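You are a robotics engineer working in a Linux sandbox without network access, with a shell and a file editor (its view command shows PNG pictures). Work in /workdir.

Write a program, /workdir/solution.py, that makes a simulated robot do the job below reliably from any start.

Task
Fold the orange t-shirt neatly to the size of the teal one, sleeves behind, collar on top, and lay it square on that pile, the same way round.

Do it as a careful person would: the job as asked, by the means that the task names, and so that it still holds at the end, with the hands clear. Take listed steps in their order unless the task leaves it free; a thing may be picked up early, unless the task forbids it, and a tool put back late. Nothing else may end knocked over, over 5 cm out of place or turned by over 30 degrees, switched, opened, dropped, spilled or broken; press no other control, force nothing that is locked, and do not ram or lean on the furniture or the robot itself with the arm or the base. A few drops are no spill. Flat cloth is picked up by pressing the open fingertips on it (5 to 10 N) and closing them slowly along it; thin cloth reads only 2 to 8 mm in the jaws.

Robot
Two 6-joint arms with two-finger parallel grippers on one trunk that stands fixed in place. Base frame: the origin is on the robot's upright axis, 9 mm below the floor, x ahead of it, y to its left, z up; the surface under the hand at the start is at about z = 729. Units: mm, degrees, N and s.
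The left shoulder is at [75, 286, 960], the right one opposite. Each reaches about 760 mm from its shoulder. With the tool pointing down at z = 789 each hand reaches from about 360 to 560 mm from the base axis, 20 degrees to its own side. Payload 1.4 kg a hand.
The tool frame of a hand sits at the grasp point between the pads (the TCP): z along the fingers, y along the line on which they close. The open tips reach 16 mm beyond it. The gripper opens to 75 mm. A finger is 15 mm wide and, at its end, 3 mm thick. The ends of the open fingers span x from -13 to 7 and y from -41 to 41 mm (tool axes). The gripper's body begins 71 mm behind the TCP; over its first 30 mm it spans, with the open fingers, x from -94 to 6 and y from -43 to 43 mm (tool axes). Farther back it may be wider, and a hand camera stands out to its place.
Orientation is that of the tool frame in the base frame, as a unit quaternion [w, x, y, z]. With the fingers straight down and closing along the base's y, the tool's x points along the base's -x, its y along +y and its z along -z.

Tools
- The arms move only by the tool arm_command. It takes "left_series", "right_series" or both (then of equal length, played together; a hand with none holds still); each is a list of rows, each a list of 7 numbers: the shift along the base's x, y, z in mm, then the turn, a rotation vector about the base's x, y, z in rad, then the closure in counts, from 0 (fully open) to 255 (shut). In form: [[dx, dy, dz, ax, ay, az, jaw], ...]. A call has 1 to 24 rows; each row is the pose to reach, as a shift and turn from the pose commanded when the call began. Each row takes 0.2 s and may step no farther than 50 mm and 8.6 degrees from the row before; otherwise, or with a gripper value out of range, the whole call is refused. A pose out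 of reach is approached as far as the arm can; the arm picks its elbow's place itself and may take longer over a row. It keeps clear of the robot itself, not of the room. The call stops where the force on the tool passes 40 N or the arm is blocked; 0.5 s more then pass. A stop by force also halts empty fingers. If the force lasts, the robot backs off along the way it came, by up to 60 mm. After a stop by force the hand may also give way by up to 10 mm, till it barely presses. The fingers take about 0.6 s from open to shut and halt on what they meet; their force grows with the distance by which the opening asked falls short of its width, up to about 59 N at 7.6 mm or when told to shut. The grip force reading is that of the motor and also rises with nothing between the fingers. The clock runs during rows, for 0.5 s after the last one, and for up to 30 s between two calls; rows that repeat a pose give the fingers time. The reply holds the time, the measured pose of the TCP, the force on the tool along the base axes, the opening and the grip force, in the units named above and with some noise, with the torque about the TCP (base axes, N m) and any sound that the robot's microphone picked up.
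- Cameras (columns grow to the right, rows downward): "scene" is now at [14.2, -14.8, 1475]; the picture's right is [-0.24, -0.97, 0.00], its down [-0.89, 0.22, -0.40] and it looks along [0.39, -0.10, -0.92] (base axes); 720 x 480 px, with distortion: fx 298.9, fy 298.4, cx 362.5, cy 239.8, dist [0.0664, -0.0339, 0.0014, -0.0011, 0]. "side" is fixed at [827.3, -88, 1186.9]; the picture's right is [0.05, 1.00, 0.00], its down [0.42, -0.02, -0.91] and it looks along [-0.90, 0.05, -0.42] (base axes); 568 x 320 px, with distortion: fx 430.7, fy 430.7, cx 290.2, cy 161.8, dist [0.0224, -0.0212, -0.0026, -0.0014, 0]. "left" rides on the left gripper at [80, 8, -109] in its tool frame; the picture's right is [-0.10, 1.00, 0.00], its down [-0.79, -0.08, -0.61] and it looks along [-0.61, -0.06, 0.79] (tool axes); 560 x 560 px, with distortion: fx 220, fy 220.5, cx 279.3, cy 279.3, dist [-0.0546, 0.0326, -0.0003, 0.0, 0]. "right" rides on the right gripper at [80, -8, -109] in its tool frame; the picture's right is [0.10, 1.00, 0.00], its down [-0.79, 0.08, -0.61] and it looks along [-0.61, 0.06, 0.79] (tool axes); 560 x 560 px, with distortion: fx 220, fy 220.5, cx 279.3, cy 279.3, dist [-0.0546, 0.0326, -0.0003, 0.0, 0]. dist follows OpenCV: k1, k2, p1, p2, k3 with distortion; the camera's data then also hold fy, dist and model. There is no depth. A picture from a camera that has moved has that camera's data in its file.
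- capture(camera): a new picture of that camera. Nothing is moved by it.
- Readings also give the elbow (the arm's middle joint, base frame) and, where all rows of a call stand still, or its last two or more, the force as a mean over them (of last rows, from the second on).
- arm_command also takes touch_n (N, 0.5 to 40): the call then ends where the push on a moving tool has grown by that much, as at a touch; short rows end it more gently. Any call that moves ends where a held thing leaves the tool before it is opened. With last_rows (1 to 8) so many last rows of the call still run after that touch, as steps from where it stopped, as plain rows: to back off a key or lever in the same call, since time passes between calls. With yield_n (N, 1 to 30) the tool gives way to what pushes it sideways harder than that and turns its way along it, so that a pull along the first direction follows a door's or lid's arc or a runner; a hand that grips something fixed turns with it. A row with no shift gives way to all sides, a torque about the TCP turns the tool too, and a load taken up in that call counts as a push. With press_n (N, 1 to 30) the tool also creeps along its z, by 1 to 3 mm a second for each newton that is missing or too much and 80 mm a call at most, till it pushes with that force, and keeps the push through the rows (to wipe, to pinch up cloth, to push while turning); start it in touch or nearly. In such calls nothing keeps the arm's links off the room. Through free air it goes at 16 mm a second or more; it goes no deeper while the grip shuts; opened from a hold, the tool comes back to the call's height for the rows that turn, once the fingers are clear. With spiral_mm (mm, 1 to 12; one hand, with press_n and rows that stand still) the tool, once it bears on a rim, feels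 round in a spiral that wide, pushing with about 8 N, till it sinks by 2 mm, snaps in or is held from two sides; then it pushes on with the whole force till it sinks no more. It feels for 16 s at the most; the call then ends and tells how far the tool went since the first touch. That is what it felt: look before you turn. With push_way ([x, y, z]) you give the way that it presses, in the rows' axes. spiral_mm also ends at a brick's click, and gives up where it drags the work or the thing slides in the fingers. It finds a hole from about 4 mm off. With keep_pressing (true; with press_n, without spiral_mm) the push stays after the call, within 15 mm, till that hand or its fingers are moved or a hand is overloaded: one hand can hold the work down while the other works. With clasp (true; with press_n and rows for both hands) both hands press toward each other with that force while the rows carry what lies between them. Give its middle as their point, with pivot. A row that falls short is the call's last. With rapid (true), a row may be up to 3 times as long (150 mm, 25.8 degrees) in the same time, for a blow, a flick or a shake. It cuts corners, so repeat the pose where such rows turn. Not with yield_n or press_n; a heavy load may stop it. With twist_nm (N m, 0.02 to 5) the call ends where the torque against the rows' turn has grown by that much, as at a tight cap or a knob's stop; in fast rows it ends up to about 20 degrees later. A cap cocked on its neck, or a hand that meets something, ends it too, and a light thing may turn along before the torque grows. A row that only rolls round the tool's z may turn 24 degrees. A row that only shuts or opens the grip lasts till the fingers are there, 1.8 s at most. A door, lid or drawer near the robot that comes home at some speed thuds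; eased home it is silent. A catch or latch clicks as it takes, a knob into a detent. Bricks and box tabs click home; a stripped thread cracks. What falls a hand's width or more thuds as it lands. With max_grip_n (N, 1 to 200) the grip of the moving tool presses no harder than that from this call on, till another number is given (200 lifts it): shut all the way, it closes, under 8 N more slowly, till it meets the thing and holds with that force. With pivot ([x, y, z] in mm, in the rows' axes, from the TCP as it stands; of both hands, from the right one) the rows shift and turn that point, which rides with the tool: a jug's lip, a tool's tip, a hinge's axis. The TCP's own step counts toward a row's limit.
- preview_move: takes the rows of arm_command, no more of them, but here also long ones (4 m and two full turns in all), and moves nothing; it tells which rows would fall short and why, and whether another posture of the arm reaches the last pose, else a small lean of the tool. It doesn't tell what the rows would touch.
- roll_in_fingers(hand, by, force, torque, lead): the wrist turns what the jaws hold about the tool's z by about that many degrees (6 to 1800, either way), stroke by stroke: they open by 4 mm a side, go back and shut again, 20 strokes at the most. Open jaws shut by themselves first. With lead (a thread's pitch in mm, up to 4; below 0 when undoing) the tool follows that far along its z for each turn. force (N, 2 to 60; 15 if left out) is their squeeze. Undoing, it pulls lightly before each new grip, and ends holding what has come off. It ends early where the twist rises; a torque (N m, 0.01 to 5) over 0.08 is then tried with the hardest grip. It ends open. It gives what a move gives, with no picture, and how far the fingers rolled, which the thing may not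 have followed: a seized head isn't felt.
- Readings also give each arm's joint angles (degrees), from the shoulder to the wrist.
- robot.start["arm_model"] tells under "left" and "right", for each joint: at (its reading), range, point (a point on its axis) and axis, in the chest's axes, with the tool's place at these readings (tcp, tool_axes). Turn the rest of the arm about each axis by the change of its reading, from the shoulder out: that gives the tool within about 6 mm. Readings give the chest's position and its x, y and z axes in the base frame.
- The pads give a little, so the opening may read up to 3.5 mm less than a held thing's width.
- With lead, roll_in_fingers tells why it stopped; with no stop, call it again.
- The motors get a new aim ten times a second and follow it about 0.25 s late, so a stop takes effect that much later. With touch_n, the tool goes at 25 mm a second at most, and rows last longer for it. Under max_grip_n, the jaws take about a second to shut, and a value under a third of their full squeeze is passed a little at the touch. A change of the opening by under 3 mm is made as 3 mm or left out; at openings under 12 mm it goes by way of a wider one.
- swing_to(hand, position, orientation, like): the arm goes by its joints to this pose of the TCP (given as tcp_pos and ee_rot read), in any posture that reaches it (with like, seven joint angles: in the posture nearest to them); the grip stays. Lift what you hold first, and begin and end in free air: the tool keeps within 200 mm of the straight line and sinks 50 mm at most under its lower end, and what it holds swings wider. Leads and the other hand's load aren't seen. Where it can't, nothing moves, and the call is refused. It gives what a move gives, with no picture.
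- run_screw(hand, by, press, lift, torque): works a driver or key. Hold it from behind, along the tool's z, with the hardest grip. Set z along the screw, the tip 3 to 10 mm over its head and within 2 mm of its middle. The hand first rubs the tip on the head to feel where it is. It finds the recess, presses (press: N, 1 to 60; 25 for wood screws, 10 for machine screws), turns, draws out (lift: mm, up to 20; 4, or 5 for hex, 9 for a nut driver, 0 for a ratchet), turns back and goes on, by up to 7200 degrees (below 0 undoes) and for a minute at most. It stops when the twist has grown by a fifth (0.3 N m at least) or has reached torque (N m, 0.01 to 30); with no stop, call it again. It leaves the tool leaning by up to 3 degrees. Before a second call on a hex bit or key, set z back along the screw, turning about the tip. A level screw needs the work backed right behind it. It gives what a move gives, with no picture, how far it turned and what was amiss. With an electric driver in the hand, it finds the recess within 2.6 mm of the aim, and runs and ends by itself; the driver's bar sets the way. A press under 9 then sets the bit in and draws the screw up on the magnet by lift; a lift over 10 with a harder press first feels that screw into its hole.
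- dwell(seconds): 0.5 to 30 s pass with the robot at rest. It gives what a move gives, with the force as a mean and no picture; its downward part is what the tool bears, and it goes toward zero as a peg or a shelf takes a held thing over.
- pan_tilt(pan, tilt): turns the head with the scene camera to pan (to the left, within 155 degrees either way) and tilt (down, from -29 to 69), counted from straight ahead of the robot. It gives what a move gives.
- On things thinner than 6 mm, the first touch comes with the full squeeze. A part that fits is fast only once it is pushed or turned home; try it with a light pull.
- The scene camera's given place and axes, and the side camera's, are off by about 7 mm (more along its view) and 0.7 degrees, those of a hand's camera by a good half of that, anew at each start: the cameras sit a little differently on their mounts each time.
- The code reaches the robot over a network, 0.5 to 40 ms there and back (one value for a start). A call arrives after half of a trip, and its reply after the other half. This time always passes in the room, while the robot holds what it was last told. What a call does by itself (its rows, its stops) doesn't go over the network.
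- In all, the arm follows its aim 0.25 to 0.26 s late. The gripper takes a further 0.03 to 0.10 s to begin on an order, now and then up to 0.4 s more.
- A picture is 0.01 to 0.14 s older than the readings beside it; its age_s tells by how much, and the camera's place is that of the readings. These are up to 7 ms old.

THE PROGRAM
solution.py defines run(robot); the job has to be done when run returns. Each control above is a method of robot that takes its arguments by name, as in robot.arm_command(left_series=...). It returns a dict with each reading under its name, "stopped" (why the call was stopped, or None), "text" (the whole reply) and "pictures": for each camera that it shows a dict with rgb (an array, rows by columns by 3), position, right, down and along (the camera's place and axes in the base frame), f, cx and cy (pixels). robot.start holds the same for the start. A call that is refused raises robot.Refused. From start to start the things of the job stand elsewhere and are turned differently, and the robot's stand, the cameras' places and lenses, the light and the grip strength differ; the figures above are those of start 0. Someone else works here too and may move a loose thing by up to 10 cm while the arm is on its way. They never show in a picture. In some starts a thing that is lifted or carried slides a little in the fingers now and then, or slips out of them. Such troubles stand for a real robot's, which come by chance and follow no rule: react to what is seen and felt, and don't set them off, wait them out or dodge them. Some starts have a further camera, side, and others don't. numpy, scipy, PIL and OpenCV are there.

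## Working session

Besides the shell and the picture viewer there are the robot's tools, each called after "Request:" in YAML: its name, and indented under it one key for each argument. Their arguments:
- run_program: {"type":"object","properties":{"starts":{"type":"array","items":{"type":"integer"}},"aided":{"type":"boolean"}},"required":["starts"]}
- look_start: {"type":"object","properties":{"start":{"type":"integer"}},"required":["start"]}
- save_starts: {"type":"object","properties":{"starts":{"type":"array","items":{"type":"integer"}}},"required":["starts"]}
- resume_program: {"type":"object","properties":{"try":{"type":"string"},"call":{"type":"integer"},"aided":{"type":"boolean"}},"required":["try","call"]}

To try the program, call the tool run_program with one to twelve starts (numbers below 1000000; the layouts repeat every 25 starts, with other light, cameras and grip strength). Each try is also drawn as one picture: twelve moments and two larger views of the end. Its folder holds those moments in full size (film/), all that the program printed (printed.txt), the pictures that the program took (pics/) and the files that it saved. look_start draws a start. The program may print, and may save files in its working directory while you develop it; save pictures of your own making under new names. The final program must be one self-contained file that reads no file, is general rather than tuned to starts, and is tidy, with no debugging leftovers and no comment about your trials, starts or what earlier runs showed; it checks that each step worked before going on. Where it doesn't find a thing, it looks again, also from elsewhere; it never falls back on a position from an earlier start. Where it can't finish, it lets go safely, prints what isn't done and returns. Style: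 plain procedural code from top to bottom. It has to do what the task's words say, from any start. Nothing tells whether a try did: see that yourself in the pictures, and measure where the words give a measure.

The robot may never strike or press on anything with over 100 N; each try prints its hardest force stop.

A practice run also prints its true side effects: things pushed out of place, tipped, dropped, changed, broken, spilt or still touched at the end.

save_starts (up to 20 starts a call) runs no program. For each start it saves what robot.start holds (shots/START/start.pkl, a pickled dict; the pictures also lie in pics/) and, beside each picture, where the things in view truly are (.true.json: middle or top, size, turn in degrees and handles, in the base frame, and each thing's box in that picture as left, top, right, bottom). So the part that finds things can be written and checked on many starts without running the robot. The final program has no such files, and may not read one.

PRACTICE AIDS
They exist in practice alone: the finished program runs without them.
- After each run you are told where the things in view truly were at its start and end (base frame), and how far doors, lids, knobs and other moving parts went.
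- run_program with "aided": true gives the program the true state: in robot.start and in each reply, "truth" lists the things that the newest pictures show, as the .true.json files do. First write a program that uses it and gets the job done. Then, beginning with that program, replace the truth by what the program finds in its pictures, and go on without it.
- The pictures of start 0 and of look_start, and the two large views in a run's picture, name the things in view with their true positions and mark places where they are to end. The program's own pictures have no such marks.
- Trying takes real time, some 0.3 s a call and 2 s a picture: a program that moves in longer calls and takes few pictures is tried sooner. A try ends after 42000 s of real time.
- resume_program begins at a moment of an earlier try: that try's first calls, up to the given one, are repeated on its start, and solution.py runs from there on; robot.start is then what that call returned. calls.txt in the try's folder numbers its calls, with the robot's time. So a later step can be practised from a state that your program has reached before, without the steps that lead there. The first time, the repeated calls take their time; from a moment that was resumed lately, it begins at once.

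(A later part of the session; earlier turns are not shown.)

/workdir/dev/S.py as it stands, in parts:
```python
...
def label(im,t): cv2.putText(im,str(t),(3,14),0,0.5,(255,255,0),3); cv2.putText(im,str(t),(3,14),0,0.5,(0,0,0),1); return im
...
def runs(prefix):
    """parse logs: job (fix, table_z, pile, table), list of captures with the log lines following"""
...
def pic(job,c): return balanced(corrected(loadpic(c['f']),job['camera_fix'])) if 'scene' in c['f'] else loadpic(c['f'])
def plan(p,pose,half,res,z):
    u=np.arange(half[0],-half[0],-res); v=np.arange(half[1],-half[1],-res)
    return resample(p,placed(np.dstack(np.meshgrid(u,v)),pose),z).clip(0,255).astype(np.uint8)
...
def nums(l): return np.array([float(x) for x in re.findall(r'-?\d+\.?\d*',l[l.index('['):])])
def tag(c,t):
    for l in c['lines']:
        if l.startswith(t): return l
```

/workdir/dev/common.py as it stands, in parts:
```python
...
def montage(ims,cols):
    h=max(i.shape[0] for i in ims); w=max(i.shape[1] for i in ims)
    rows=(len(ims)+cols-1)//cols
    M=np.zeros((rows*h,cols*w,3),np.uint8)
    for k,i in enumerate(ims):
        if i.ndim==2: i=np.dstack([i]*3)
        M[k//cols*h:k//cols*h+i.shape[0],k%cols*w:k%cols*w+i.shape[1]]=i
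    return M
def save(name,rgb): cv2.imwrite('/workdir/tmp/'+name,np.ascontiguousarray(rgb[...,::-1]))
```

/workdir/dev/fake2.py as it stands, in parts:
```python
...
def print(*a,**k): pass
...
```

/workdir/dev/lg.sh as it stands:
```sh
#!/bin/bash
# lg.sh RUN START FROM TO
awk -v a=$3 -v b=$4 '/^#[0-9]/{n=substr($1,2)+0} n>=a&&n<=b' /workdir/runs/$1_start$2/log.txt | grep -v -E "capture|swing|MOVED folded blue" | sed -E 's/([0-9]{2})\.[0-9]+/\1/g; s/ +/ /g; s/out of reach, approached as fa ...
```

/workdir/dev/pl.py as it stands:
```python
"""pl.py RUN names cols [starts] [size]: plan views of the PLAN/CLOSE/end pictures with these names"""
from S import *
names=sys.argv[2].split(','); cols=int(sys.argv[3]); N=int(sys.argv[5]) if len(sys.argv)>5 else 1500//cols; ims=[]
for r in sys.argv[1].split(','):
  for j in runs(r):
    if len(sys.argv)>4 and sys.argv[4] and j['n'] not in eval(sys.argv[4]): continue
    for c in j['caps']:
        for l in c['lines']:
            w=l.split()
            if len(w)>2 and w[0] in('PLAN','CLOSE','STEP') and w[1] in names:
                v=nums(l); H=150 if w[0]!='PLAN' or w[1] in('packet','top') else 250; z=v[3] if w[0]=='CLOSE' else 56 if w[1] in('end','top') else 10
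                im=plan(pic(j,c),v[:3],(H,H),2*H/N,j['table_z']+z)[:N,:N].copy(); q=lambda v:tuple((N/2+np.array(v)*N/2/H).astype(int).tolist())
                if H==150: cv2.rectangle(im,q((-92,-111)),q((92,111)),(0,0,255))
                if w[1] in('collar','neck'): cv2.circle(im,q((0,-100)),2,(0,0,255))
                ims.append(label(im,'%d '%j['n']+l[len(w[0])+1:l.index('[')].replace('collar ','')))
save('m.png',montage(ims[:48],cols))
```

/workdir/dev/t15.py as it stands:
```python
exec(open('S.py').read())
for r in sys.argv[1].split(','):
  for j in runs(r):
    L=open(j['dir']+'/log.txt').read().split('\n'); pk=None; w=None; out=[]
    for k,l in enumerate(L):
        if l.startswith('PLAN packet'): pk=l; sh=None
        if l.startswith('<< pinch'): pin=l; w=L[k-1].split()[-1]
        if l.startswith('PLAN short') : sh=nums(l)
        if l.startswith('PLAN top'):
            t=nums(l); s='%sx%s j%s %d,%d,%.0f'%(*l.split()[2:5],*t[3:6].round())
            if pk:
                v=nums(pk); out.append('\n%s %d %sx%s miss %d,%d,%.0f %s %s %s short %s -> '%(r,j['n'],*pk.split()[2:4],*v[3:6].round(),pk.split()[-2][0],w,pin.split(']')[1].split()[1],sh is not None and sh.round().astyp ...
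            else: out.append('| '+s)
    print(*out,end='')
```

Request:
run_program:
  starts: [476,483,484,488,499,492,487,491,495,477,481,494]
  aided: true

```text
start 476: the program ran to its end; ended at 322 s after 169 calls; force stops 0; side effects: none; picture: runs/077_start476/film.png
truly, at the start (base frame, mm): orange t-shirt middle [417.0, 59.0, 743.0], its own corners (two of the hem, then the upper outer ends) [[392.0, 86.0, 714.0], [403.0, 39.0, 714.0], [379.0, -24.0, 714.0], [488.0, 123.0, 714.0]], the middle of its top edge [470.0, 20.0, 714.0], 21% lying open; folded teal t-shirt middle [266.0, -283.0, 744.0], turned -121.0 degrees; folded blue t-shirt middle [271.0, -276.0, 723.0], turned -123.0 degrees
truly, at the end (base frame, mm): orange t-shirt middle [280.0, -292.0, 766.0], its own corners (two of the hem, then the upper outer ends) [[382.0, -315.0, 760.0], [322.0, -382.0, 764.0], [287.0, -272.0, 759.0], [265.0, -323.0, 772.0]], the middle of its top edge [372.0, -356.0, 757.0], 27% lying open; folded teal t-shirt middle [297.0, -283.0, 744.0], turned -121.0 degrees; folded blue t-shirt middle [302.0, -278.0, 723.0], turned -124.0 degrees

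start 483: the program ran to its end; ended at 351 s after 178 calls; force stops 0; side effects: none; picture: runs/077_start483/film.png
truly, at the start (base frame, mm): orange t-shirt middle [364.0, -25.0, 746.0], its own corners (two of the hem, then the upper outer ends) [[332.0, -7.0, 718.0], [356.0, -48.0, 718.0], [352.0, -115.0, 717.0], [413.0, 57.0, 717.0]], the middle of its top edge [426.0, -46.0, 718.0], 20% lying open; folded teal t-shirt middle [150.0, -403.0, 747.0], turned -121.0 degrees; folded blue t-shirt middle [155.0, -396.0, 726.0], turned -123.0 degrees
truly, at the end (base frame, mm): orange t-shirt middle [175.0, -407.0, 770.0], its own corners (two of the hem, then the upper outer ends) [[256.0, -427.0, 765.0], [210.0, -464.0, 773.0], [239.0, -388.0, 787.0], [216.0, -364.0, 769.0]], the middle of its top edge [263.0, -484.0, 759.0], 28% lying open; folded teal t-shirt middle [188.0, -401.0, 747.0], turned -124.0 degrees; folded blue t-shirt middle [198.0, -398.0, 726.0], turned -128.0 degrees

start 484: the program ran to its end; ended at 339 s after 176 calls; force stops 0; side effects: none; picture: runs/077_start484/film.png
truly, at the start (base frame, mm): orange t-shirt middle [504.0, 80.0, 744.0], its own corners (two of the hem, then the upper outer ends) [[478.0, 106.0, 716.0], [489.0, 60.0, 716.0], [466.0, -3.0, 715.0], [573.0, 145.0, 715.0]], the middle of its top edge [557.0, 42.0, 716.0], 21% lying open; folded teal t-shirt middle [261.0, -183.0, 745.0], turned -136.0 degrees; folded blue t-shirt middle [262.0, -180.0, 724.0], turned -138.0 degrees
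truly, at the end (base frame, mm): orange t-shirt middle [277.0, -181.0, 768.0], its own corners (two of the hem, then the upper outer ends) [[341.0, -224.0, 767.0], [318.0, -280.0, 766.0], [278.0, -145.0, 766.0], [272.0, -232.0, 776.0]], the middle of its top edge [339.0, -276.0, 763.0], 27% lying open; folded teal t-shirt middle [285.0, -183.0, 745.0], turned -141.0 degrees

start 488: the program ran to its end; ended at 387 s after 198 calls; force stops 0; side effects: none; picture: runs/077_start488/film.png
truly, at the start (base frame, mm): orange t-shirt middle [502.0, 3.0, 741.0], its own corners (two of the hem, then the upper outer ends) [[478.0, 32.0, 713.0], [486.0, -15.0, 713.0], [458.0, -77.0, 712.0], [576.0, 63.0, 712.0]], the middle of its top edge [552.0, -39.0, 712.0], 21% lying open; folded teal t-shirt middle [207.0, -337.0, 742.0], turned -104.0 degrees; folded blue t-shirt middle [203.0, -335.0, 721.0], turned -106.0 degrees
truly, at the end (base frame, mm): orange t-shirt middle [250.0, -350.0, 767.0], its own corners (two of the hem, then the upper outer ends) [[346.0, -300.0, 757.0], [331.0, -363.0, 769.0], [275.0, -290.0, 778.0], [279.0, -368.0, 761.0]], the middle of its top edge [352.0, -365.0, 762.0], 24% lying open; folded teal t-shirt middle [244.0, -346.0, 742.0], turned -100.0 degrees; folded blue t-shirt middle [245.0, -344.0, 721.0], turned -102.0 degrees

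start 499: the program ran to its end; ended at 681 s after 343 calls; force stops 5, the hardest at 51 N; side effects: none; picture: runs/077_start499/film.png
truly, at the start (base frame, mm): orange t-shirt middle [428.0, -93.0, 750.0], its own corners (two of the hem, then the upper outer ends) [[402.0, -67.0, 721.0], [413.0, -113.0, 721.0], [390.0, -176.0, 721.0], [497.0, -28.0, 721.0]], the middle of its top edge [480.0, -131.0, 721.0], 21% lying open; folded teal t-shirt middle [262.0, -382.0, 751.0], turned -126.0 degrees; folded blue t-shirt middle [266.0, -377.0, 730.0], turned -129.0 degrees
truly, at the end (base frame, mm): orange t-shirt middle [289.0, -397.0, 773.0], its own corners (two of the hem, then the upper outer ends) [[390.0, -416.0, 772.0], [339.0, -465.0, 766.0], [337.0, -365.0, 786.0], [300.0, -393.0, 766.0]], the middle of its top edge [391.0, -454.0, 762.0], 28% lying open; folded teal t-shirt middle [293.0, -394.0, 751.0], turned -120.0 degrees; folded blue t-shirt middle [303.0, -389.0, 730.0], turned -125.0 degrees

start 492: the program ran to its end; ended at 363 s after 179 calls; force stops 0; side effects: none; picture: runs/077_start492/film.png
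truly, at the start (base frame, mm): orange t-shirt middle [589.0, 38.0, 750.0], its own corners (two of the hem, then the upper outer ends) [[559.0, 59.0, 721.0], [580.0, 16.0, 721.0], [571.0, -51.0, 721.0], [643.0, 118.0, 721.0]], the middle of its top edge [649.0, 13.0, 721.0], 21% lying open; folded teal t-shirt middle [313.0, -201.0, 751.0], turned -160.0 degrees; folded blue t-shirt middle [318.0, -193.0, 730.0], turned -163.0 degrees
truly, at the end (base frame, mm): orange t-shirt middle [312.0, -194.0, 773.0], its own corners (two of the hem, then the upper outer ends) [[361.0, -260.0, 767.0], [338.0, -274.0, 777.0], [282.0, -148.0, 772.0], [284.0, -235.0, 786.0]], the middle of its top edge [340.0, -309.0, 771.0], 27% lying open; folded teal t-shirt middle [318.0, -203.0, 751.0], turned -159.0 degrees; folded blue t-shirt middle [323.0, -204.0, 730.0], turned -160.0 degrees

start 487: the program ran to its end; ended at 405 s after 192 calls; force stops 0; side effects: none; picture: runs/077_start487/film.png
truly, at the start (base frame, mm): orange t-shirt middle [381.0, 243.0, 754.0], its own corners (two of the hem, then the upper outer ends) [[348.0, 226.0, 725.0], [395.0, 223.0, 725.0], [450.0, 182.0, 725.0], [339.0, 329.0, 725.0]], the middle of its top edge [433.0, 282.0, 725.0], 20% lying open; folded teal t-shirt middle [473.0, -75.0, 755.0], turned -112.0 degrees; folded blue t-shirt middle [472.0, -69.0, 734.0], turned -115.0 degrees
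truly, at the end (base frame, mm): orange t-shirt middle [474.0, -87.0, 777.0], its own corners (two of the hem, then the upper outer ends) [[560.0, -84.0, 771.0], [565.0, -134.0, 779.0], [460.0, -58.0, 777.0], [471.0, -118.0, 779.0]], the middle of its top edge [581.0, -127.0, 781.0], 27% lying open

start 491: the program ran to its end; ended at 393 s after 185 calls; force stops 0; side effects: none; picture: runs/077_start491/film.png
truly, at the start (base frame, mm): orange t-shirt middle [381.0, 139.0, 740.0], its own corners (two of the hem, then the upper outer ends) [[349.0, 122.0, 712.0], [396.0, 119.0, 712.0], [451.0, 79.0, 712.0], [338.0, 224.0, 712.0]], the middle of its top edge [433.0, 179.0, 712.0], 21% lying open
truly, at the end (base frame, mm): orange t-shirt middle [682.0, -41.0, 763.0], its own corners (two of the hem, then the upper outer ends) [[769.0, 25.0, 761.0], [792.0, -45.0, 763.0], [661.0, -20.0, 760.0], [716.0, -68.0, 771.0]], the middle of its top edge [790.0, -14.0, 761.0], 27% lying open

start 495: the program ran to its end; ended at 410 s after 187 calls; force stops 0; side effects: none; picture: runs/077_start495/film.png
truly, at the start (base frame, mm): orange t-shirt middle [311.0, 167.0, 748.0], its own corners (two of the hem, then the upper outer ends) [[299.0, 132.0, 719.0], [335.0, 162.0, 719.0], [403.0, 169.0, 719.0], [222.0, 201.0, 719.0]], the middle of its top edge [322.0, 231.0, 719.0], 21% lying open; folded teal t-shirt middle [661.0, 78.0, 749.0], turned -55.0 degrees
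truly, at the end (base frame, mm): orange t-shirt middle [663.0, 49.0, 771.0], its own corners (two of the hem, then the upper outer ends) [[732.0, 125.0, 769.0], [751.0, 73.0, 773.0], [648.0, 49.0, 765.0], [679.0, 28.0, 775.0]], the middle of its top edge [768.0, 90.0, 761.0], 29% lying open

start 477: the program ran to its end; ended at 312 s after 159 calls; force stops 0; side effects: none; picture: runs/077_start477/film.png
truly, at the start (base frame, mm): orange t-shirt middle [523.0, 119.0, 741.0], its own corners (two of the hem, then the upper outer ends) [[490.0, 136.0, 712.0], [515.0, 96.0, 712.0], [512.0, 28.0, 712.0], [569.0, 202.0, 712.0]], the middle of its top edge [585.0, 99.0, 712.0], 21% lying open; folded teal t-shirt middle [357.0, -204.0, 742.0], turned -132.0 degrees; folded blue t-shirt middle [355.0, -203.0, 721.0], turned -135.0 degrees
truly, at the end (base frame, mm): orange t-shirt middle [351.0, -202.0, 765.0], its own corners (two of the hem, then the upper outer ends) [[430.0, -246.0, 765.0], [410.0, -283.0, 762.0], [355.0, -169.0, 764.0], [338.0, -252.0, 767.0]], the middle of its top edge [426.0, -286.0, 758.0], 27% lying open; folded teal t-shirt middle [357.0, -204.0, 742.0], turned -132.0 degrees

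start 481: the program ran to its end; ended at 621 s after 319 calls; force stops 0; side effects: none; picture: runs/077_start481/film.png
truly, at the start (base frame, mm): orange t-shirt middle [559.0, 140.0, 753.0], its own corners (two of the hem, then the upper outer ends) [[527.0, 158.0, 724.0], [551.0, 117.0, 724.0], [547.0, 50.0, 724.0], [606.0, 223.0, 724.0]], the middle of its top edge [621.0, 119.0, 724.0], 21% lying open; folded teal t-shirt middle [366.0, -252.0, 754.0], turned -120.0 degrees; folded blue t-shirt middle [371.0, -245.0, 733.0], turned -123.0 degrees
truly, at the end (base frame, mm): orange t-shirt middle [355.0, -256.0, 777.0], its own corners (two of the hem, then the upper outer ends) [[460.0, -233.0, 776.0], [414.0, -335.0, 775.0], [346.0, -269.0, 771.0], [363.0, -278.0, 786.0]], the middle of its top edge [453.0, -327.0, 766.0], 29% lying open; folded teal t-shirt middle [365.0, -252.0, 754.0], turned -120.0 degrees; folded blue t-shirt middle [371.0, -245.0, 733.0], turned -123.0 degrees

start 494: the program ran to its end; ended at 402 s after 232 calls; force stops 0; side effects: guest pile was pushed out of place; picture: runs/077_start494/film.png
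truly, at the start (base frame, mm): orange t-shirt middle [437.0, 367.0, 741.0], its own corners (two of the hem, then the upper outer ends) [[419.0, 335.0, 713.0], [460.0, 359.0, 713.0], [527.0, 356.0, 712.0], [354.0, 415.0, 712.0]], the middle of its top edge [458.0, 429.0, 713.0], 21% lying open
truly, at the end (base frame, mm): orange t-shirt middle [541.0, 223.0, 716.0], its own corners (two of the hem, then the upper outer ends) [[702.0, 18.0, 720.0], [751.0, 226.0, 720.0], [448.0, 359.0, 724.0], [362.0, 55.0, 717.0]], the middle of its top edge [377.0, 312.0, 714.0], 83% lying open
```

```bash
cd /workdir/dev; python3 sum.py 077; python3 t15.py 077 2>&1 | tail -15; python3 pl.py 077 T 6 "[476,483,484,488,499,492,487,491,495,477,481]" 240
```

```text
476 t321.2 make_room sp 373 HEM 268 (17 w101 m0.85) S1@67 side side S2@97 H4@109 sl sl PM127:86 PM128:7 sl T@135 NEAT push_home PM162:65 NEAT
477 t312.1 make_room sp 390 HEM 283 (19 w101 m0.83) S1@68 side side S2@98 H4@110 sl sl T@131 NEAT push_home NEAT
481 t620.4 make_room sp 409 HEM 263 (19 w99 m0.81) S1@67 side side side side sp 388 low1 460 low1 378 HEM 307 (112 w90 m0.20) (114 w92 m0.19) low1 448 HEM 292 (12 w99 m0.31) S1@215 side side side S2@258 H4@270 sl sl T@291 NEAT push_home NEAT
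483 t350.3 make_room sp 390 !reach52 HEM 279 (21 w100 m0.77) S1@65 side side S2@95 H4@107 sl sl PM125:153 PM126:17 sl T@133 T@144 PM149:4 NEAT push_home PM170:138 NEAT
484 t338.4 make_room sp 403 HEM 278 (23 w101 m0.83) S1@68 side side S2@98 H4@110 sl sl PM128:86 PM129:6 sl T@136 NEAT push_home PM163:62 PM169:16 NEAT
487 t405.3 make_room sl PM40:177 PM41:93 sp 416 HEM 261 (27 w105 m0.83) S1@73 side !reach88 side S2@104 H4@116 sl sl sl PM139:179 PM140:87 sl sl T@152 sl T@165 UNNEAT push_home BAD:pile Not done: the t-shirt does not lie neatly on the pile.
488 t386.4 make_room sp 358 low1 327 low1 427 HEM 260 (18 w93 m0.77) S1@91 side side S2@121 H4@133 sl sl PM151:79 PM152:17 sl T@159 NEAT push_home PM185:52 PM191:5 NEAT
491 t392.9 make_room sl PM41:169 PM42:65 sp 408 !reach62 HEM 263 (27 w95 m0.81) S1@75 side !reach90 side S2@106 H4@118 sl sl sl PM141:177 PM142:42 sl T@149 NEAT push_home PM177:151 NEAT
492 t362.6 make_room sp miss sp !reach50 380 HEM 248 (28 w102 m0.78) S1@76 side side S2@106 H4@118 sl sl PM136:105 PM137:4 sl T@144 NEAT push_home PM171:106 NEAT
494 t401.6 make_room sl PM41:141 PM42:285 PM43:13 draw_nearer low1 228 sp 385 low1 419 low1 407 sp 421 low1 378 low1 416 sp draw_nearer low1 398 low1 367 low1 403 low1 237 Not done: the pile is not back in its place. Not done: the t-shirt is not folded.
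495 t409.2 make_room sl PM40:146 PM41:70 sl PM45:52 sp 416 HEM 287 (18 w102 m0.81) S1@78 side side S2@108 H4@120 sl sl sl PM143:172 PM144:36 sl T@151 NEAT push_home PM179:125 PM180:55 NEAT
499 t680.6 make_room sp 376 HEM 280 (21 w102 m0.79) S1@66 side side S2@96 H4@108 sl !stopped in row 1 (left hand): 118 miss !stopped in row 5 (right hand):127 miss !stopped in row 5 (left hand): 136 miss !stopped in row 1 (right hand):146 miss !stopped in row 5 (right hand):155 miss BAD:half sp !reach164 402 low1 332 low1 444 low1 451 HEM 285 (28 w101 m0.27) S1@228 side side side S2@271 H4@283 sl sl PM301:86 PM302:5 sl T@309 NEAT push_home PM336:58 NEAT

077 476 190x218 miss -1,4,-5 r w8.7 lean-0 short False -> 189x213 j5 -15,5,-5 | 192x225 j4 -15,-7,-7 | 189x224 j5 -14,-9,-6
077 477 182x221 miss 5,0,1 r w6.5 lean0 short False -> 186x219 j5 2,4,3 | 189x226 j4 -3,-9,4 | 189x226 j4 -4,-10,4
077 481 195x220 miss 0,-1,1 r w8.5 lean-0 short False -> 199x216 j7 2,7,10 | 199x225 j6 -3,-6,3 | 199x225 j5 0,-8,2
077 483 176x232 miss 7,2,-3 r w7.0 lean-5 short False -> 192x223 j5 10,14,-2 | 192x223 j2 -14,1,-5 | 191x230 j2 -13,-5,-4 | 195x218 j2 -14,0,-4
077 484 190x220 miss 2,6,-2 r w7.3 lean0 short False -> 194x219 j3 0,12,-1 | 194x229 j3 -1,-6,-1 | 191x231 j6 -8,-4,-2
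077 487 187x225 miss -3,17,4 l w5.8 lean39 short False -> 189x222 j5 -4,8,6 | 190x229 j3 -3,4,8
077 488 164x218 miss 5,-3,-1 r w8.4 lean-5 short False -> 165x214 j3 -7,18,-1 | 165x222 j5 -8,14,-0 | 167x218 j3 -8,9,-2
077 491 188x221 miss 2,3,0 r w8.4 lean42 short False -> 192x223 j5 -8,9,-0 | 193x231 j4 -9,-5,-0 | 192x232 j5 -8,2,-1
077 492 189x219 miss 17,0,3 r w8.2 lean-0 short False -> 188x217 j7 5,8,5 | 191x226 j4 1,1,7 | 192x226 j5 -5,-1,6
077 495 198x219 miss 3,1,4 r w7.0 lean35 short False -> 206x217 j3 -7,11,-0 | 205x223 j3 -5,-3,-2 | 203x223 j2 -7,3,0
077 499 196x222 miss 4,7,-5 r w6.5 lean0 short False -> 192x220 j6 -5,14,-2 | 192x228 j4 -6,6,-2 | 191x226 j6 -5,7,-3
```

View /workdir/tmp/m.png

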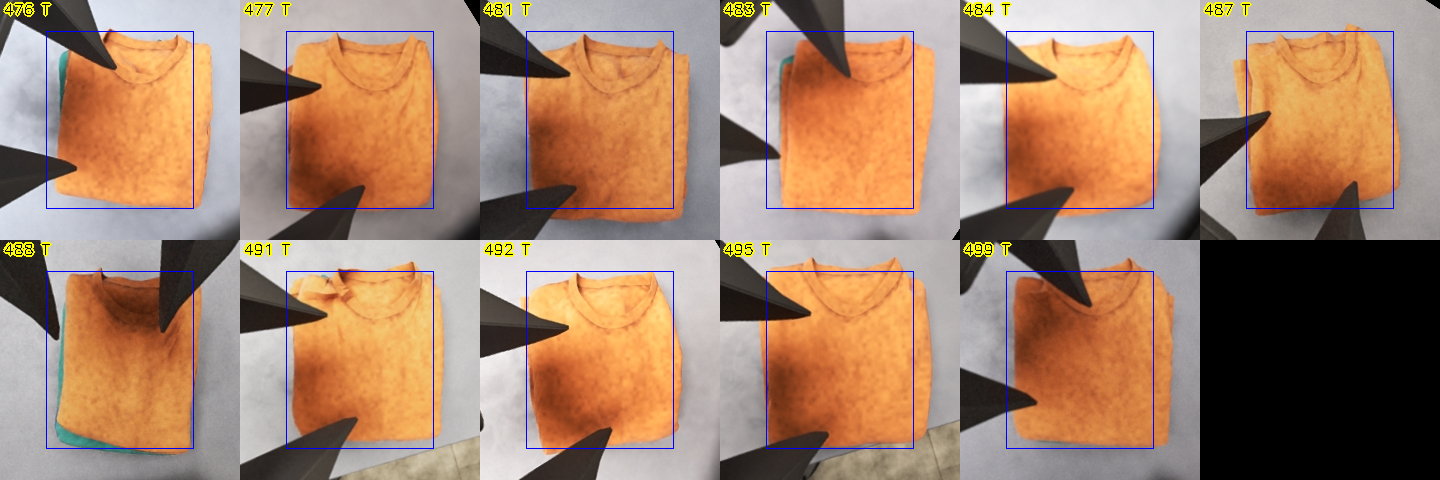

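```bash
cd /workdir/dev && grep -h SURVEY ../runs/077_start499/log.txt | cut -c1-60; ./lg.sh 077 499 114 160 200 | grep -E "strip|pinch|n5 |n3 |stopped" | cut -c1-170;  ./lg.sh 077 499 288 294 200; python3 t24.py 077 | head -14; python3 pl.py 077 S1,strip 6 "[488,491,481]" 230
```

```text
SURVEY 718.9759149235507 [ 263.92 -383.21  -35.31] [ 449.82 
PLAN strip 183 446 [ 427 -64 -166] [178 180 178 175 175 174 172 168 163]
#116 t205 n3 | l [236 -41 751] F[-2 2 2] w44 | r [ 269 -176 754] F[ 1 -1 2] w44
#117 t207 n5 | l [238 -44 741] F[-4 12 26] w44 | r [ 268 -176 737] F[-2 -4 22] w44
#118 t208 n1 | l [239 -52 745] F[ 2 -2 2] w12 | r [ 272 -172 740] F[0 0 2] w3.4 !! stopped in row 1 (left hand): the force on the tool passed its limit at 51 N (the readi
#120 t215 n5 | l [287 -25 885] F[ 0 0 -2] w39 | r [ 282 -188 892] F[-1 0 -2] w40
<< pinch l [235. -51.] yaw-95 lean38 r [ 264. -167.] yaw-255 lean25 False
PLAN strip 183 435 [ 424 -68 -167] [176 181 180 177 176 175 175 168 164]
#126 t224 n3 | l [237 -38 756] F[-2 2 2] w47 | r [ 266 -174 754] F[0 1 3] w48
#127 t226 n5 | l [251 -58 745] F[-1 -1 0] w47 | r [ 264 -174 740] F[-1 0 3] w48 !! stopped in row 5 (right hand): the force on the tool passed its limit at 48 N (the read
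#129 t233 n5 | l [287 -32 888] F[-2 -2 -3] w39 | r [ 286 -190 890] F[-2 1 -3] w40
<< pinch l [237. -48.] yaw-90 lean34 r [ 262. -165.] yaw-260 lean25 False
PLAN strip 180 439 [ 421 -72 -166 ] [166 177 179 177 177 175 175 169 164]
#135 t242 n3 | l [242 -46 755] F[-1 1 4] w52 | r [ 272 -180 754] F[0 2 1] w52
#136 t244 n5 | l [239 -43 746] F[0 0 1] w52 | r [ 277 -173 739] F[-1 -1 2] w52 !! stopped in row 5 (left hand): the force on the tool passed its limit at 47 N (the readin
#138 t252 n5 | l [283 -22 887] F[-1 0 -3] w39 | r [ 289 -189 894] F[ 0 -1 -3] w40
<< pinch l [241. -53.] yaw-85 lean34 r [ 268. -170.] yaw-255 lean25 False
PLAN strip 182 439 [ 420 -70 -167] [176 181 180 177 177 176 175 169 164]
#144 t261 n3 | l [236 -38 754] F[-3 2 3] w55 | r [ 261 -175 754] F[0 1 2] w56
#145 t262 n5 | l [237 -38 742] F[-1 13 32] w55 | r [ 260 -175 737] F[-1 -5 29] w56
#146 t263 n1 | l [250 -63 746] F[0 0 2] w4.2 | r [ 268 -168 738] F[ 0 -1 1] w5.3 !! stopped in row 1 (right hand): the force on the tool passed its limit at 47 N (the rea
#148 t266 n5 | l [284 -36 884] F[-2 0 -3] w39 | r [ 283 -187 892] F[-2 1 -2] w40
<< pinch l [235. -49.] yaw-95 lean33 r [ 260. -167.] yaw-260 lean25 False
PLAN strip 180 428 [ 419 -72 -165] [165 176 178 178 177 176 174 168 163]
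#154 t275 n3 | l [237 -53 757] F[-1 0 3] w55 | r [ 270 -184 754] F[0 2 3] w56
#155 t277 n5 | l [247 -67 745] F[1 0 1] w55 | r [ 267 -185 741] F[-1 0 5] w56 !! stopped in row 5 (right hand): the force on the tool passed its limit at 45 N (the readin
#157 t280 n5 | l [288 -43 889] F[-1 0 -1] w39 | r [ 287 -202 892] F[ 0 2 -2] w40
<< pinch l [237. -58.] yaw-90 lean34 r [ 268. -174.] yaw-255 lean25 False
#288 t556 n12 | l [188 541 997] F[2 3 1] w74 | r [ 190 -539 992] F[ 2 -1 -2] w74
PLAN strip 183 444 [ 428 -64 -165] [177 180 178 177 178 180 179 174 169 ]
#290 t560 n11 | l [238 -45 870] F[0 0 1] w44 | r [ 269 -178 866] F[2 0 1] w44
#291 t561 n3 | l [241 -46 757] F[-1 1 2] w44 | r [ 269 -177 756] F[ 0 -1 3] w44
#292 t563 n5 | l [236 -43 742] F[-1 10 25] w44 | r [ 269 -177 737] F[-1 -4 21] w44
#293 t564 n1 | l [246 -60 743] F[-1 3 11] w2.3 | r [ 280 -170 738] F[-1 -3 15] w3.0
<< pinch l [235. -53.] yaw-95 lean33 r [ 266. -169.] yaw-255 lean25 True
#294 t569 n21 | l [640 60 767] F[-13 2 3] w2.3 | r [663 -72 764] F[-2 -2 2] w3.0
fold_in_half
220 10 F [ 2.  3.  7. 23. 29.] after [ 5. 15.] miss 0 stop 2
260 2 F [12. 13. 15. 17. 18.] after [5. 5.] miss 0 stop 0
300 6 F [ 4.  4. 11. 22. 23.] after [ 8. 13.] miss 0 stop 0
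340 3 F [11. 11. 13. 23. 26.] after [10. 13.] miss 0 stop 0
380 8 F [ 0.  1. 16. 28. 32.] after [ 3. 12.] miss 0 stop 2
500 3 F [13. 13. 14. 15. 15.] after [ 9. 10.] miss 0 stop 0
None
260 3 F [ 9. 10. 13. 16. 17.] after [11. 13.] miss 0 stop 0
300 6 F [ 5.  6.  8. 10. 11.] after [6. 8.] miss 0 stop 0
340 22 F [ 7.  7.  8. 10. 10.] after [7. 8.] miss 0 stop 0
380 20 F [ 7.  8.  9. 10. 11.] after [7. 9.] miss 0 stop 0
420 31 F [ 6.  7.  8. 10. 12.] after [ 7. 10.] miss 0 stop 0
460 18 F [ 6.  7.  8.  9. 10.] after [8. 9.] miss 0 stop 0
```

View /workdir/tmp/m.png

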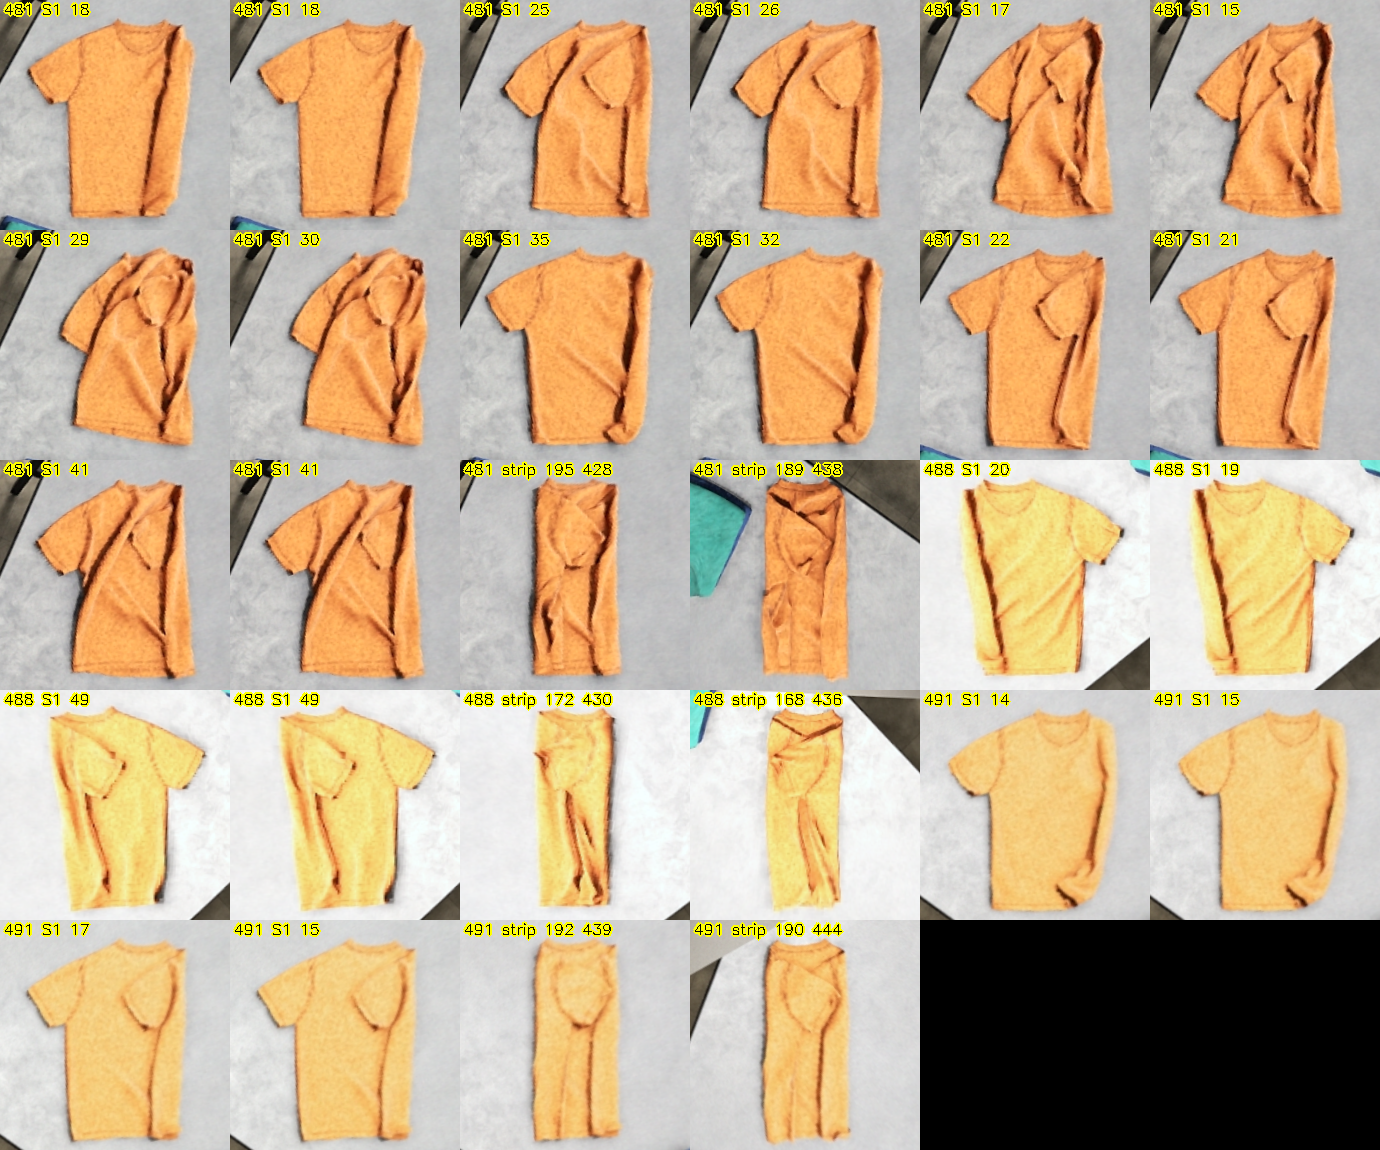

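```bash
cd /workdir/dev && for s in 488 481; do grep -E "PLAN (S1|strip|face|packet)|<< pinch|>> (lay_side|fold_)|n1 .*w[0-9]\.[0-9]" ../runs/077_start$s/log.txt | sed -n '/fold_first/,$p' | sed -E 's/([0-9]{2})\.[0-9]+/\1/g; s/ +/ /g; s/PLAN //; s/F\[[^]]*\]//g' | head -29 | cut -c1-120; echo; done
```

```text
>> fold_first_side
#101 t163 arm_c n1 | r [490 83 723]  w3.8
<< pinch r [495. 82.] yaw-10 lean30 True
>> lay_side
S1 20 [502 -14 -82] [102 99 94 74] [-150 -417]
face 1 0.67816734
S1 19 [502 -14 -82] [102 99 94 74] [-150 -417 ]
#114 t198 arm_c n1 | l [407 169 724]  w4.2 | r [ 494 -190 725]  w2.8
<< pinch l [403. 167.] yaw-130 lean0 r [ 485. -189.] yaw-265 lean0 True
>> lay_side
S1 49 [544 -16 -87] [84 77 66 47] [-150 -419]
face -1 0.33669057
>> fold_second_side
S1 49 [545 -16 -87] [84 76 66 47] [-150 -419]
#127 t227 arm_c n1 | l [460 180 726]  w3.8 | r [ 379 -134 726]  w3.8
<< pinch r [ 378. -131.] yaw90 lean0 l [463. 176.] yaw-85 lean0 True
>> fold_in_half
strip 172 430 [581 -12 -80] [166 171 161 158 155 151 150 152 150]
strip 168 436 [ 441 -33 -177] [160 162 160 158 156 154 152 150 146]
#143 t272 arm_c n1 | l [263 10 727]  w4.2 | r [262 -99 726]  w5.9
<< pinch l [255. 18.] yaw-85 lean25 r [ 261. -102.] yaw-85 lean-25 True
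packet 163 219 2 [615 -22 1.83] [161 70 14] right 1
packet 164 218 4 [ 508 -159 -13] [ 4.92 -3.1 -1.18] right 1
#164 t323 arm_c n1 | r [ 448 -205 731]  w8.4
<< pinch r [ 444. -209.] yaw-30 lean-5 True

>> fold_first_side
#77 t112 arm_c n1 | l [514 -77 742]  w3.4
<< pinch l [518. -75.] yaw10 lean35 True
>> lay_side
S1 18 [589 52 80] [115 107 101 78] [ 150 -429]
face 1 0.6122023
S1 18 [589 52 79] [114 107 101 79] [ 151. -428]
#90 t143 arm_c n1 | l [581 229 740]  w4.1 | r [ 487 -134 737]  w2.9
<< pinch r [ 479. -134.] yaw-235 lean0 l [581. 228.] yaw-105 lean0 True
>> lay_side
S1 25 [577 67 74] [107 109 109 101] [ 150 -409]
face -1 0.24690953
S1 26 [577 67 74] [106 109 109 101 ] [ 150 -409]
#103 t169 arm_c n1 | l [587 231 740]  w2.9 | r [459 -91 738]  w2.2
<< pinch r [454. -90.] yaw-240 lean0 l [583. 228.] yaw-105 lean0 True
>> lay_side
S1 17 [578 70 73] [ 91 87 93 110] [ 149 -397]
face 1 0.50860274
S1 15 [580 69 73 ] [ 91 86 92 107] [ 149 -397]
#116 t198 arm_c n1 | l [585 224 740]  w3.5 | r [465 -78 738]  w2.2
<< pinch r [460. -76.] yaw-240 lean0 l [584. 222.] yaw-105 lean-5 True
>> lay_side
S1 29 [568 69 75] [117 116 120 111] [ 147 -382]
S1 30 [568 69 75] [118 116 120 112] [ 147 -382]
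#130 t225 arm_c n1 | l [705 232 733]  w2.4 | r [463 -68 738]  w2.8
<< pinch r [458. -68.] yaw-250 lean0 l [713. 234.] yaw-15 lean40 True
#132 t229 arm_c n1 | l [ 449 200 1205]  w2.4 | r [ 452 -204 1210]  w2.6
#143 t248 arm_c n1 | r [462 -84 738]  w2.8
<< pinch r [458. -82.] yaw-250 lean0 True
```

```bash
cd /workdir/dev && cat > t28.py <<'E'
exec(open('S.py').read())
for r in sys.argv[1].split(','):
  for j in runs(r):
    L=open(j['dir']+'/log.txt').read().split('\n'); st=0
    for k,l in enumerate(L):
        if l.startswith('>> fold_second'): st=1
        if st==1 and l.startswith('PLAN S1'): s1=l
        if st==1 and l.startswith('<< pinch'): w=re.findall(r'w([\d.]+)',L[k-1]); pin=l
        if st==1 and l.startswith('PLAN strip'): sp=l; st=2
        if st==2 and l.startswith('PLAN packet'):
            v=nums(s1); st=0; print(j['n'],'mis',s1.split()[2],'side',int(np.sign(v[7])),v[3:7].round().astype(int),'w',*w,'strip',sp.split()[2],nums(sp)[3::2].round().astype(int),'pk',*l.split()[2:4])
E
python3 t28.py 075,076,077
```

```text
427 mis 17 side 1 [95 91 91 88] w 2.7 3.0 strip 185 [183 180 179 179 173] pk 192 217
429 mis 24 side 1 [ 96 101 105 109] w 4.8 4.5 strip 191 [161 170 175 174 187] pk 199 203
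429 mis 40 side 1 [96 94 92 92] w 2.6 4.5 strip 175 [169 169 171 168 170] pk 188 209
434 mis 13 side 1 [116 102  96  86] w 2.4 3.6 strip 194 [194 184 185 183 180] pk 192 226
434 mis 18 side 1 [101  96  89  73] w 2.4 3.2 strip 188 [185 183 169 180 174] pk 201 219
435 mis 18 side -1 [95 91 85 69] w 2.9 3.6 strip 182 [180 176 169 160 166] pk 187 227
437 mis 25 side 1 [100  98  95  81] w 2.6 4.1 strip 188 [173 179 184 181 179] pk 186 223
438 mis 48 side -1 [88 83 82 47] w 4.2 4.4 strip 177 [169 169 174 167 140] pk 187 233
441 mis 36 side 1 [101 104 105  96] w 2.3 4.7 strip 192 [180 188 190 188 179] pk 201 220
441 mis 27 side 1 [100 103 104  96] w 2.6 3.4 strip 182 [171 178 180 175 171] pk 189 218
442 mis 15 side 1 [104  91  85  68] w 3.1 4.7 strip 190 [188 180 178 172 164] pk 181 216
445 mis 36 side 1 [92 94 91 79] w 2.5 3.9 strip 190 [185 185 179 177 171] pk 194 221
445 mis 21 side 1 [104 106 107  98] w 2.5 4.2 strip 189 [180 187 185 184 180] pk 193 220
446 mis 28 side 1 [98 95 92 83] w 3.0 2.7 strip 182 [179 178 172 170 166] pk 190 223
449 mis 26 side -1 [96 93 88 66] w 4.5 3.6 strip 183 [181 178 173 160 162] pk 182 221
454 mis 31 side 1 [ 94 104 104 111] w 4.1 4.4 strip 198 [164 176 179 185 186] pk 207 210
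455 mis 9 side -1 [104 101  96  84] w 2.0 2.3 strip 182 [181 180 177 177 162] pk 197 219
457 mis 24 side 1 [96 96 97 81] w 4.0 4.2 strip 182 [172 177 179 173 171] pk 184 222
464 mis 30 side -1 [96 91 87 69] w 4.5 2.8 strip 178 [176 174 173 166 159] pk 184 221
465 mis 20 side -1 [106 103  97  78] w 3.9 2.6 strip 189 [183 177 174 173 168] pk 177 231
466 mis 28 side 1 [ 99 101  99  85] w 2.6 4.1 strip 180 [172 177 176 173 173] pk 182 214
468 mis 30 side 1 [94 91 86 73] w 2.9 3.9 strip 179 [175 178 173 172 164] pk 181 229
470 mis 30 side 1 [103 106 107  99] w 2.2 3.5 strip 196 [186 191 194 187 174] pk 204 219
471 mis 37 side 1 [88 86 83 60] w 4.0 4.6 strip 176 [170 173 172 166 149] pk 194 209
472 mis 34 side -1 [89 82 74 48] w 4.6 3.5 strip 180 [176 172 171 160 150] pk 176 213
476 mis 21 side 1 [97 98 99 94] w 3.0 4.6 strip 186 [171 180 184 183 172] pk 192 208
477 mis 24 side 1 [102 103  99  86] w 2.8 4.2 strip 182 [177 178 172 170 163] pk 179 219
481 mis 41 side 1 [ 91  93  97 108] w 2.5 4.1 strip 195 [178 176 179 188 188] pk 192 221
483 mis 32 side -1 [91 85 84 75] w 3.5 4.1 strip 183 [178 176 181 180 166] pk 180 235
484 mis 18 side 1 [110 102  97  86] w 2.4 4.3 strip 188 [184 182 182 178 176] pk 187 216
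487 mis 27 side 1 [97 97 98 85] w 2.9 4.6 strip 188 [173 180 181 177 181] pk 189 221
488 mis 49 side -1 [84 77 66 47] w 3.8 3.8 strip 172 [166 161 156 150 150] pk 163 219
491 mis 15 side 1 [93 93 94 81] w 2.9 4.6 strip 192 [176 180 180 184 184] pk 198 212
492 mis 17 side 1 [106  98  88  67] w 3.5 4.5 strip 188 [186 186 174 172 160] pk 183 216
495 mis 27 side 1 [96 97 95 86] w 2.3 4.9 strip 187 [182 185 183 178 170] pk 193 220
499 mis 19 side -1 [94 89 84 81] w 4.2 3.8 strip 186 [184 179 180 180 169] pk 194 223
```

```bash
cd /workdir/dev && grep -h TRUTH ../runs/077_start488/log.txt | cut -c1-1100; cat > t29.py <<'E'
exec(open('S.py').read())
for r in sys.argv[1].split(','):
  for j in runs(r):
    L=open(j['dir']+'/log.txt').read().split('\n')
    for k,l in enumerate(L):
        if l.startswith('PLAN top'): top=l
        if l.startswith('TRUTH'):
            T=eval(l[6:]); o=T['orange t-shirt']; print(j['n'],top.split()[2:5],nums(top)[3:].round(),{k:v for k,v in o.items() if k in('size','yaw','lies_open')},o['top_z']-round(j['table_z']))
E
python3 t29.py 077
```

```text
TRUTH {'orange t-shirt': {'centre': [308.0, -355.0, 767.0], 'corners': [[191.0, -409.0, 763.0], [384.0, -457.0, 771.0], [420.0, -299.0, 775.0], [252.0, -256.0, 756.0]], 'top_z': 789.0, 'own_corners': [[407.0, -312.0, 757.0], [388.0, -373.0, 769.0], [337.0, -297.0, 778.0], [335.0, -375.0, 761.0]], 'lies_open': 0.24, 'neck': [409.0, -377.0, 762.0]}, 'folded teal t-shirt': {'centre': [301.0, -350.0, 742.0], 'size': [189.0, 229.0, 21.0], 'yaw': -104.0, 'tilt': 0, 'foot_top_z': [732.0, 753.0]}, 'folded blue t-shirt': {'centre': [297.0, -349.0, 721.0], 'size': [189.0, 229.0, 21.0], 'yaw': -107.0, 'tilt': 0, 'foot_top_z': [709.0, 733.0]}}
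476 ['192', '225', '4'] [-15.  -7.  -7.] {'lies_open': 0.28} 80.0
477 ['189', '226', '4'] [-3. -9.  4.] {'lies_open': 0.27} 78.0
481 ['199', '225', '6'] [-3. -6.  3.] {'lies_open': 0.29} 75.0
483 ['191', '230', '2'] [-13.  -5.  -4.] {'lies_open': 0.28} 76.0
484 ['194', '229', '3'] [-1. -6. -1.] {'lies_open': 0.28} 73.0
487 ['190', '229', '3'] [-3.  4.  8.] {'lies_open': 0.27} 72.0
488 ['165', '222', '5'] [-8. 14. -0.] {'lies_open': 0.24} 81.0
491 ['193', '231', '4'] [-9. -5. -0.] {'lies_open': 0.27} 82.0
492 ['191', '226', '4'] [1. 1. 7.] {'lies_open': 0.27} 74.0
495 ['205', '223', '3'] [-5. -3. -2.] {'lies_open': 0.29} 75.0
499 ['192', '228', '4'] [-6.  6. -2.] {'lies_open': 0.28} 74.0
```

```bash
cd /workdir/dev && cat st.py | head -20; grep -E "PLAN open|lift_taut|lower_grips|<< pinch" ../runs/077_start494/log.txt | sed -E 's/ +/ /g; s/<< //; s/yaw[-0-9]* //g' | tr '\n' ';' | cut -c1-2200; python3 st.py 077_start494
```

```text
"""st.py RUN [starts] [size]: per start the last S1, strip, first and last packet, first top, last top"""
from S import *
N=int(sys.argv[3]) if len(sys.argv)>3 else 130; ims=[]
for j in runs(sys.argv[1]):
    if len(sys.argv)>2 and sys.argv[2] and j['n'] not in eval(sys.argv[2]): continue
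    for name,k in(('S1',-1),('strip',-1),('packet',0),('packet',-1),('top',0),('top',-1)):
        cs=[c for c in j['caps'] if tag(c,'PLAN '+name)]
        if not cs: ims.append(np.zeros((N,N,3),np.uint8)); continue
        c=cs[k]; l=tag(c,'PLAN '+name); v=nums(l); H=150 if name in('packet','top') else 250
        im=plan(pic(j,c),v[:3],(H,H),2*H/N,j['table_z']+(56 if name=='top' else 10))[:N,:N].copy(); q=lambda v:tuple((N/2+np.array(v)*N/2/H).astype(int).tolist())
        if H==150: cv2.rectangle(im,q((-92,-111)),q((92,111)),(0,0,255))
        ims.append(label(im,j['n'] if name=='S1' else l[6+len(name):l.index('[')]))
save('m.png',montage(ims,12 if N<150 else 6))
lower_grips None;pinch l [349. 334.] lean0 True;lower_grips low1;pinch r [359. 256.] lean35 True;lift_taut 228;PLAN open [620. 120. 155.] [408. 124.] left;lower_grips None;lower_grips None;pinch l [532. 337.] lean0 r [576. 28.] lean30 True;lift_taut 385;PLAN open [660. 180. 165.] [452. 368.] right;lower_grips low1;pinch l [472. 357.] lean-5 True;lift_taut 419;PLAN open [420. 260. 0.] [666. 374.] right;lower_grips low1;pinch l [647. 364.] lean25 True;lift_taut 407;PLAN open [680. 200. 165.] [464. 388.] left;lower_grips None;lower_grips None;pinch l [480. 380.] lean0 r [647. 22.] lean45 True;lift_taut 421;PLAN open [420. 240. 5.] [652. 354.] right;lower_grips low1;pinch l [632. 347.] lean25 True;lift_taut 378;PLAN open [700. 180. 170.] [464. 352.] right;lower_grips low1;pinch l [484. 343.] lean0 True;lift_taut 416;PLAN open [400. 280. 0.] [650. 380.] left;lower_grips None;lower_grips None;pinch l [409. 74.] lean0 True;lower_grips low1;pinch r [485. 114.] lean25 True;lift_taut 398;PLAN open [ 640. 200. -175.] [450. 120.] left;lower_grips low1;pinch r [471. 130.] lean25 True;lift_taut 367;PLAN open [680. 180. 175.]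 [442. 98.] left;lower_grips low1;pinch r [469. 100.] lean20 True;lift_taut 403;PLAN open [280. 340. 10.] [464. 430.] right;lower_grips low1;pinch l [501. 283.] lean5 True;lift_taut 237;PLAN open [720. 140. 160.] [386. 358. 362. 48.] None;
```

View /workdir/tmp/m.png

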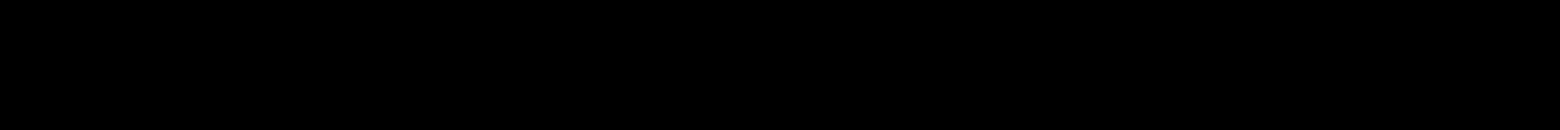

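```bash
cd /workdir/dev && cat > t30.py <<'E'
from S import *
ims=[]
for j in runs(sys.argv[1]):
    for c in j['steps']:
        im=plan(pic(j,c),[520,200,0],(380,330),3.4,j['table_z']+6).copy(); px=lambda P:np.round(np.stack([580-np.asarray(P)[...,1],850-np.asarray(P)[...,0]],-1)/3.4).astype(int)
        l=tag(c,'<< pinch') or ''
        for h,p in re.findall(r'([lr]) (\[[^\]]*\])',l): cv2.circle(im,px(nums(p)).tolist(),4,(0,0,255) if h=='l' else (0,160,0),-1)
        ims.append(label(im,'%d %s %s'%(c['call'],tag(c,'<< lower')[15:],(tag(c,'<< lift') or '')[13:])))
save('m.png',montage(ims,6))
E
python3 t30.py 077_start494
```

```text
(no output)
```

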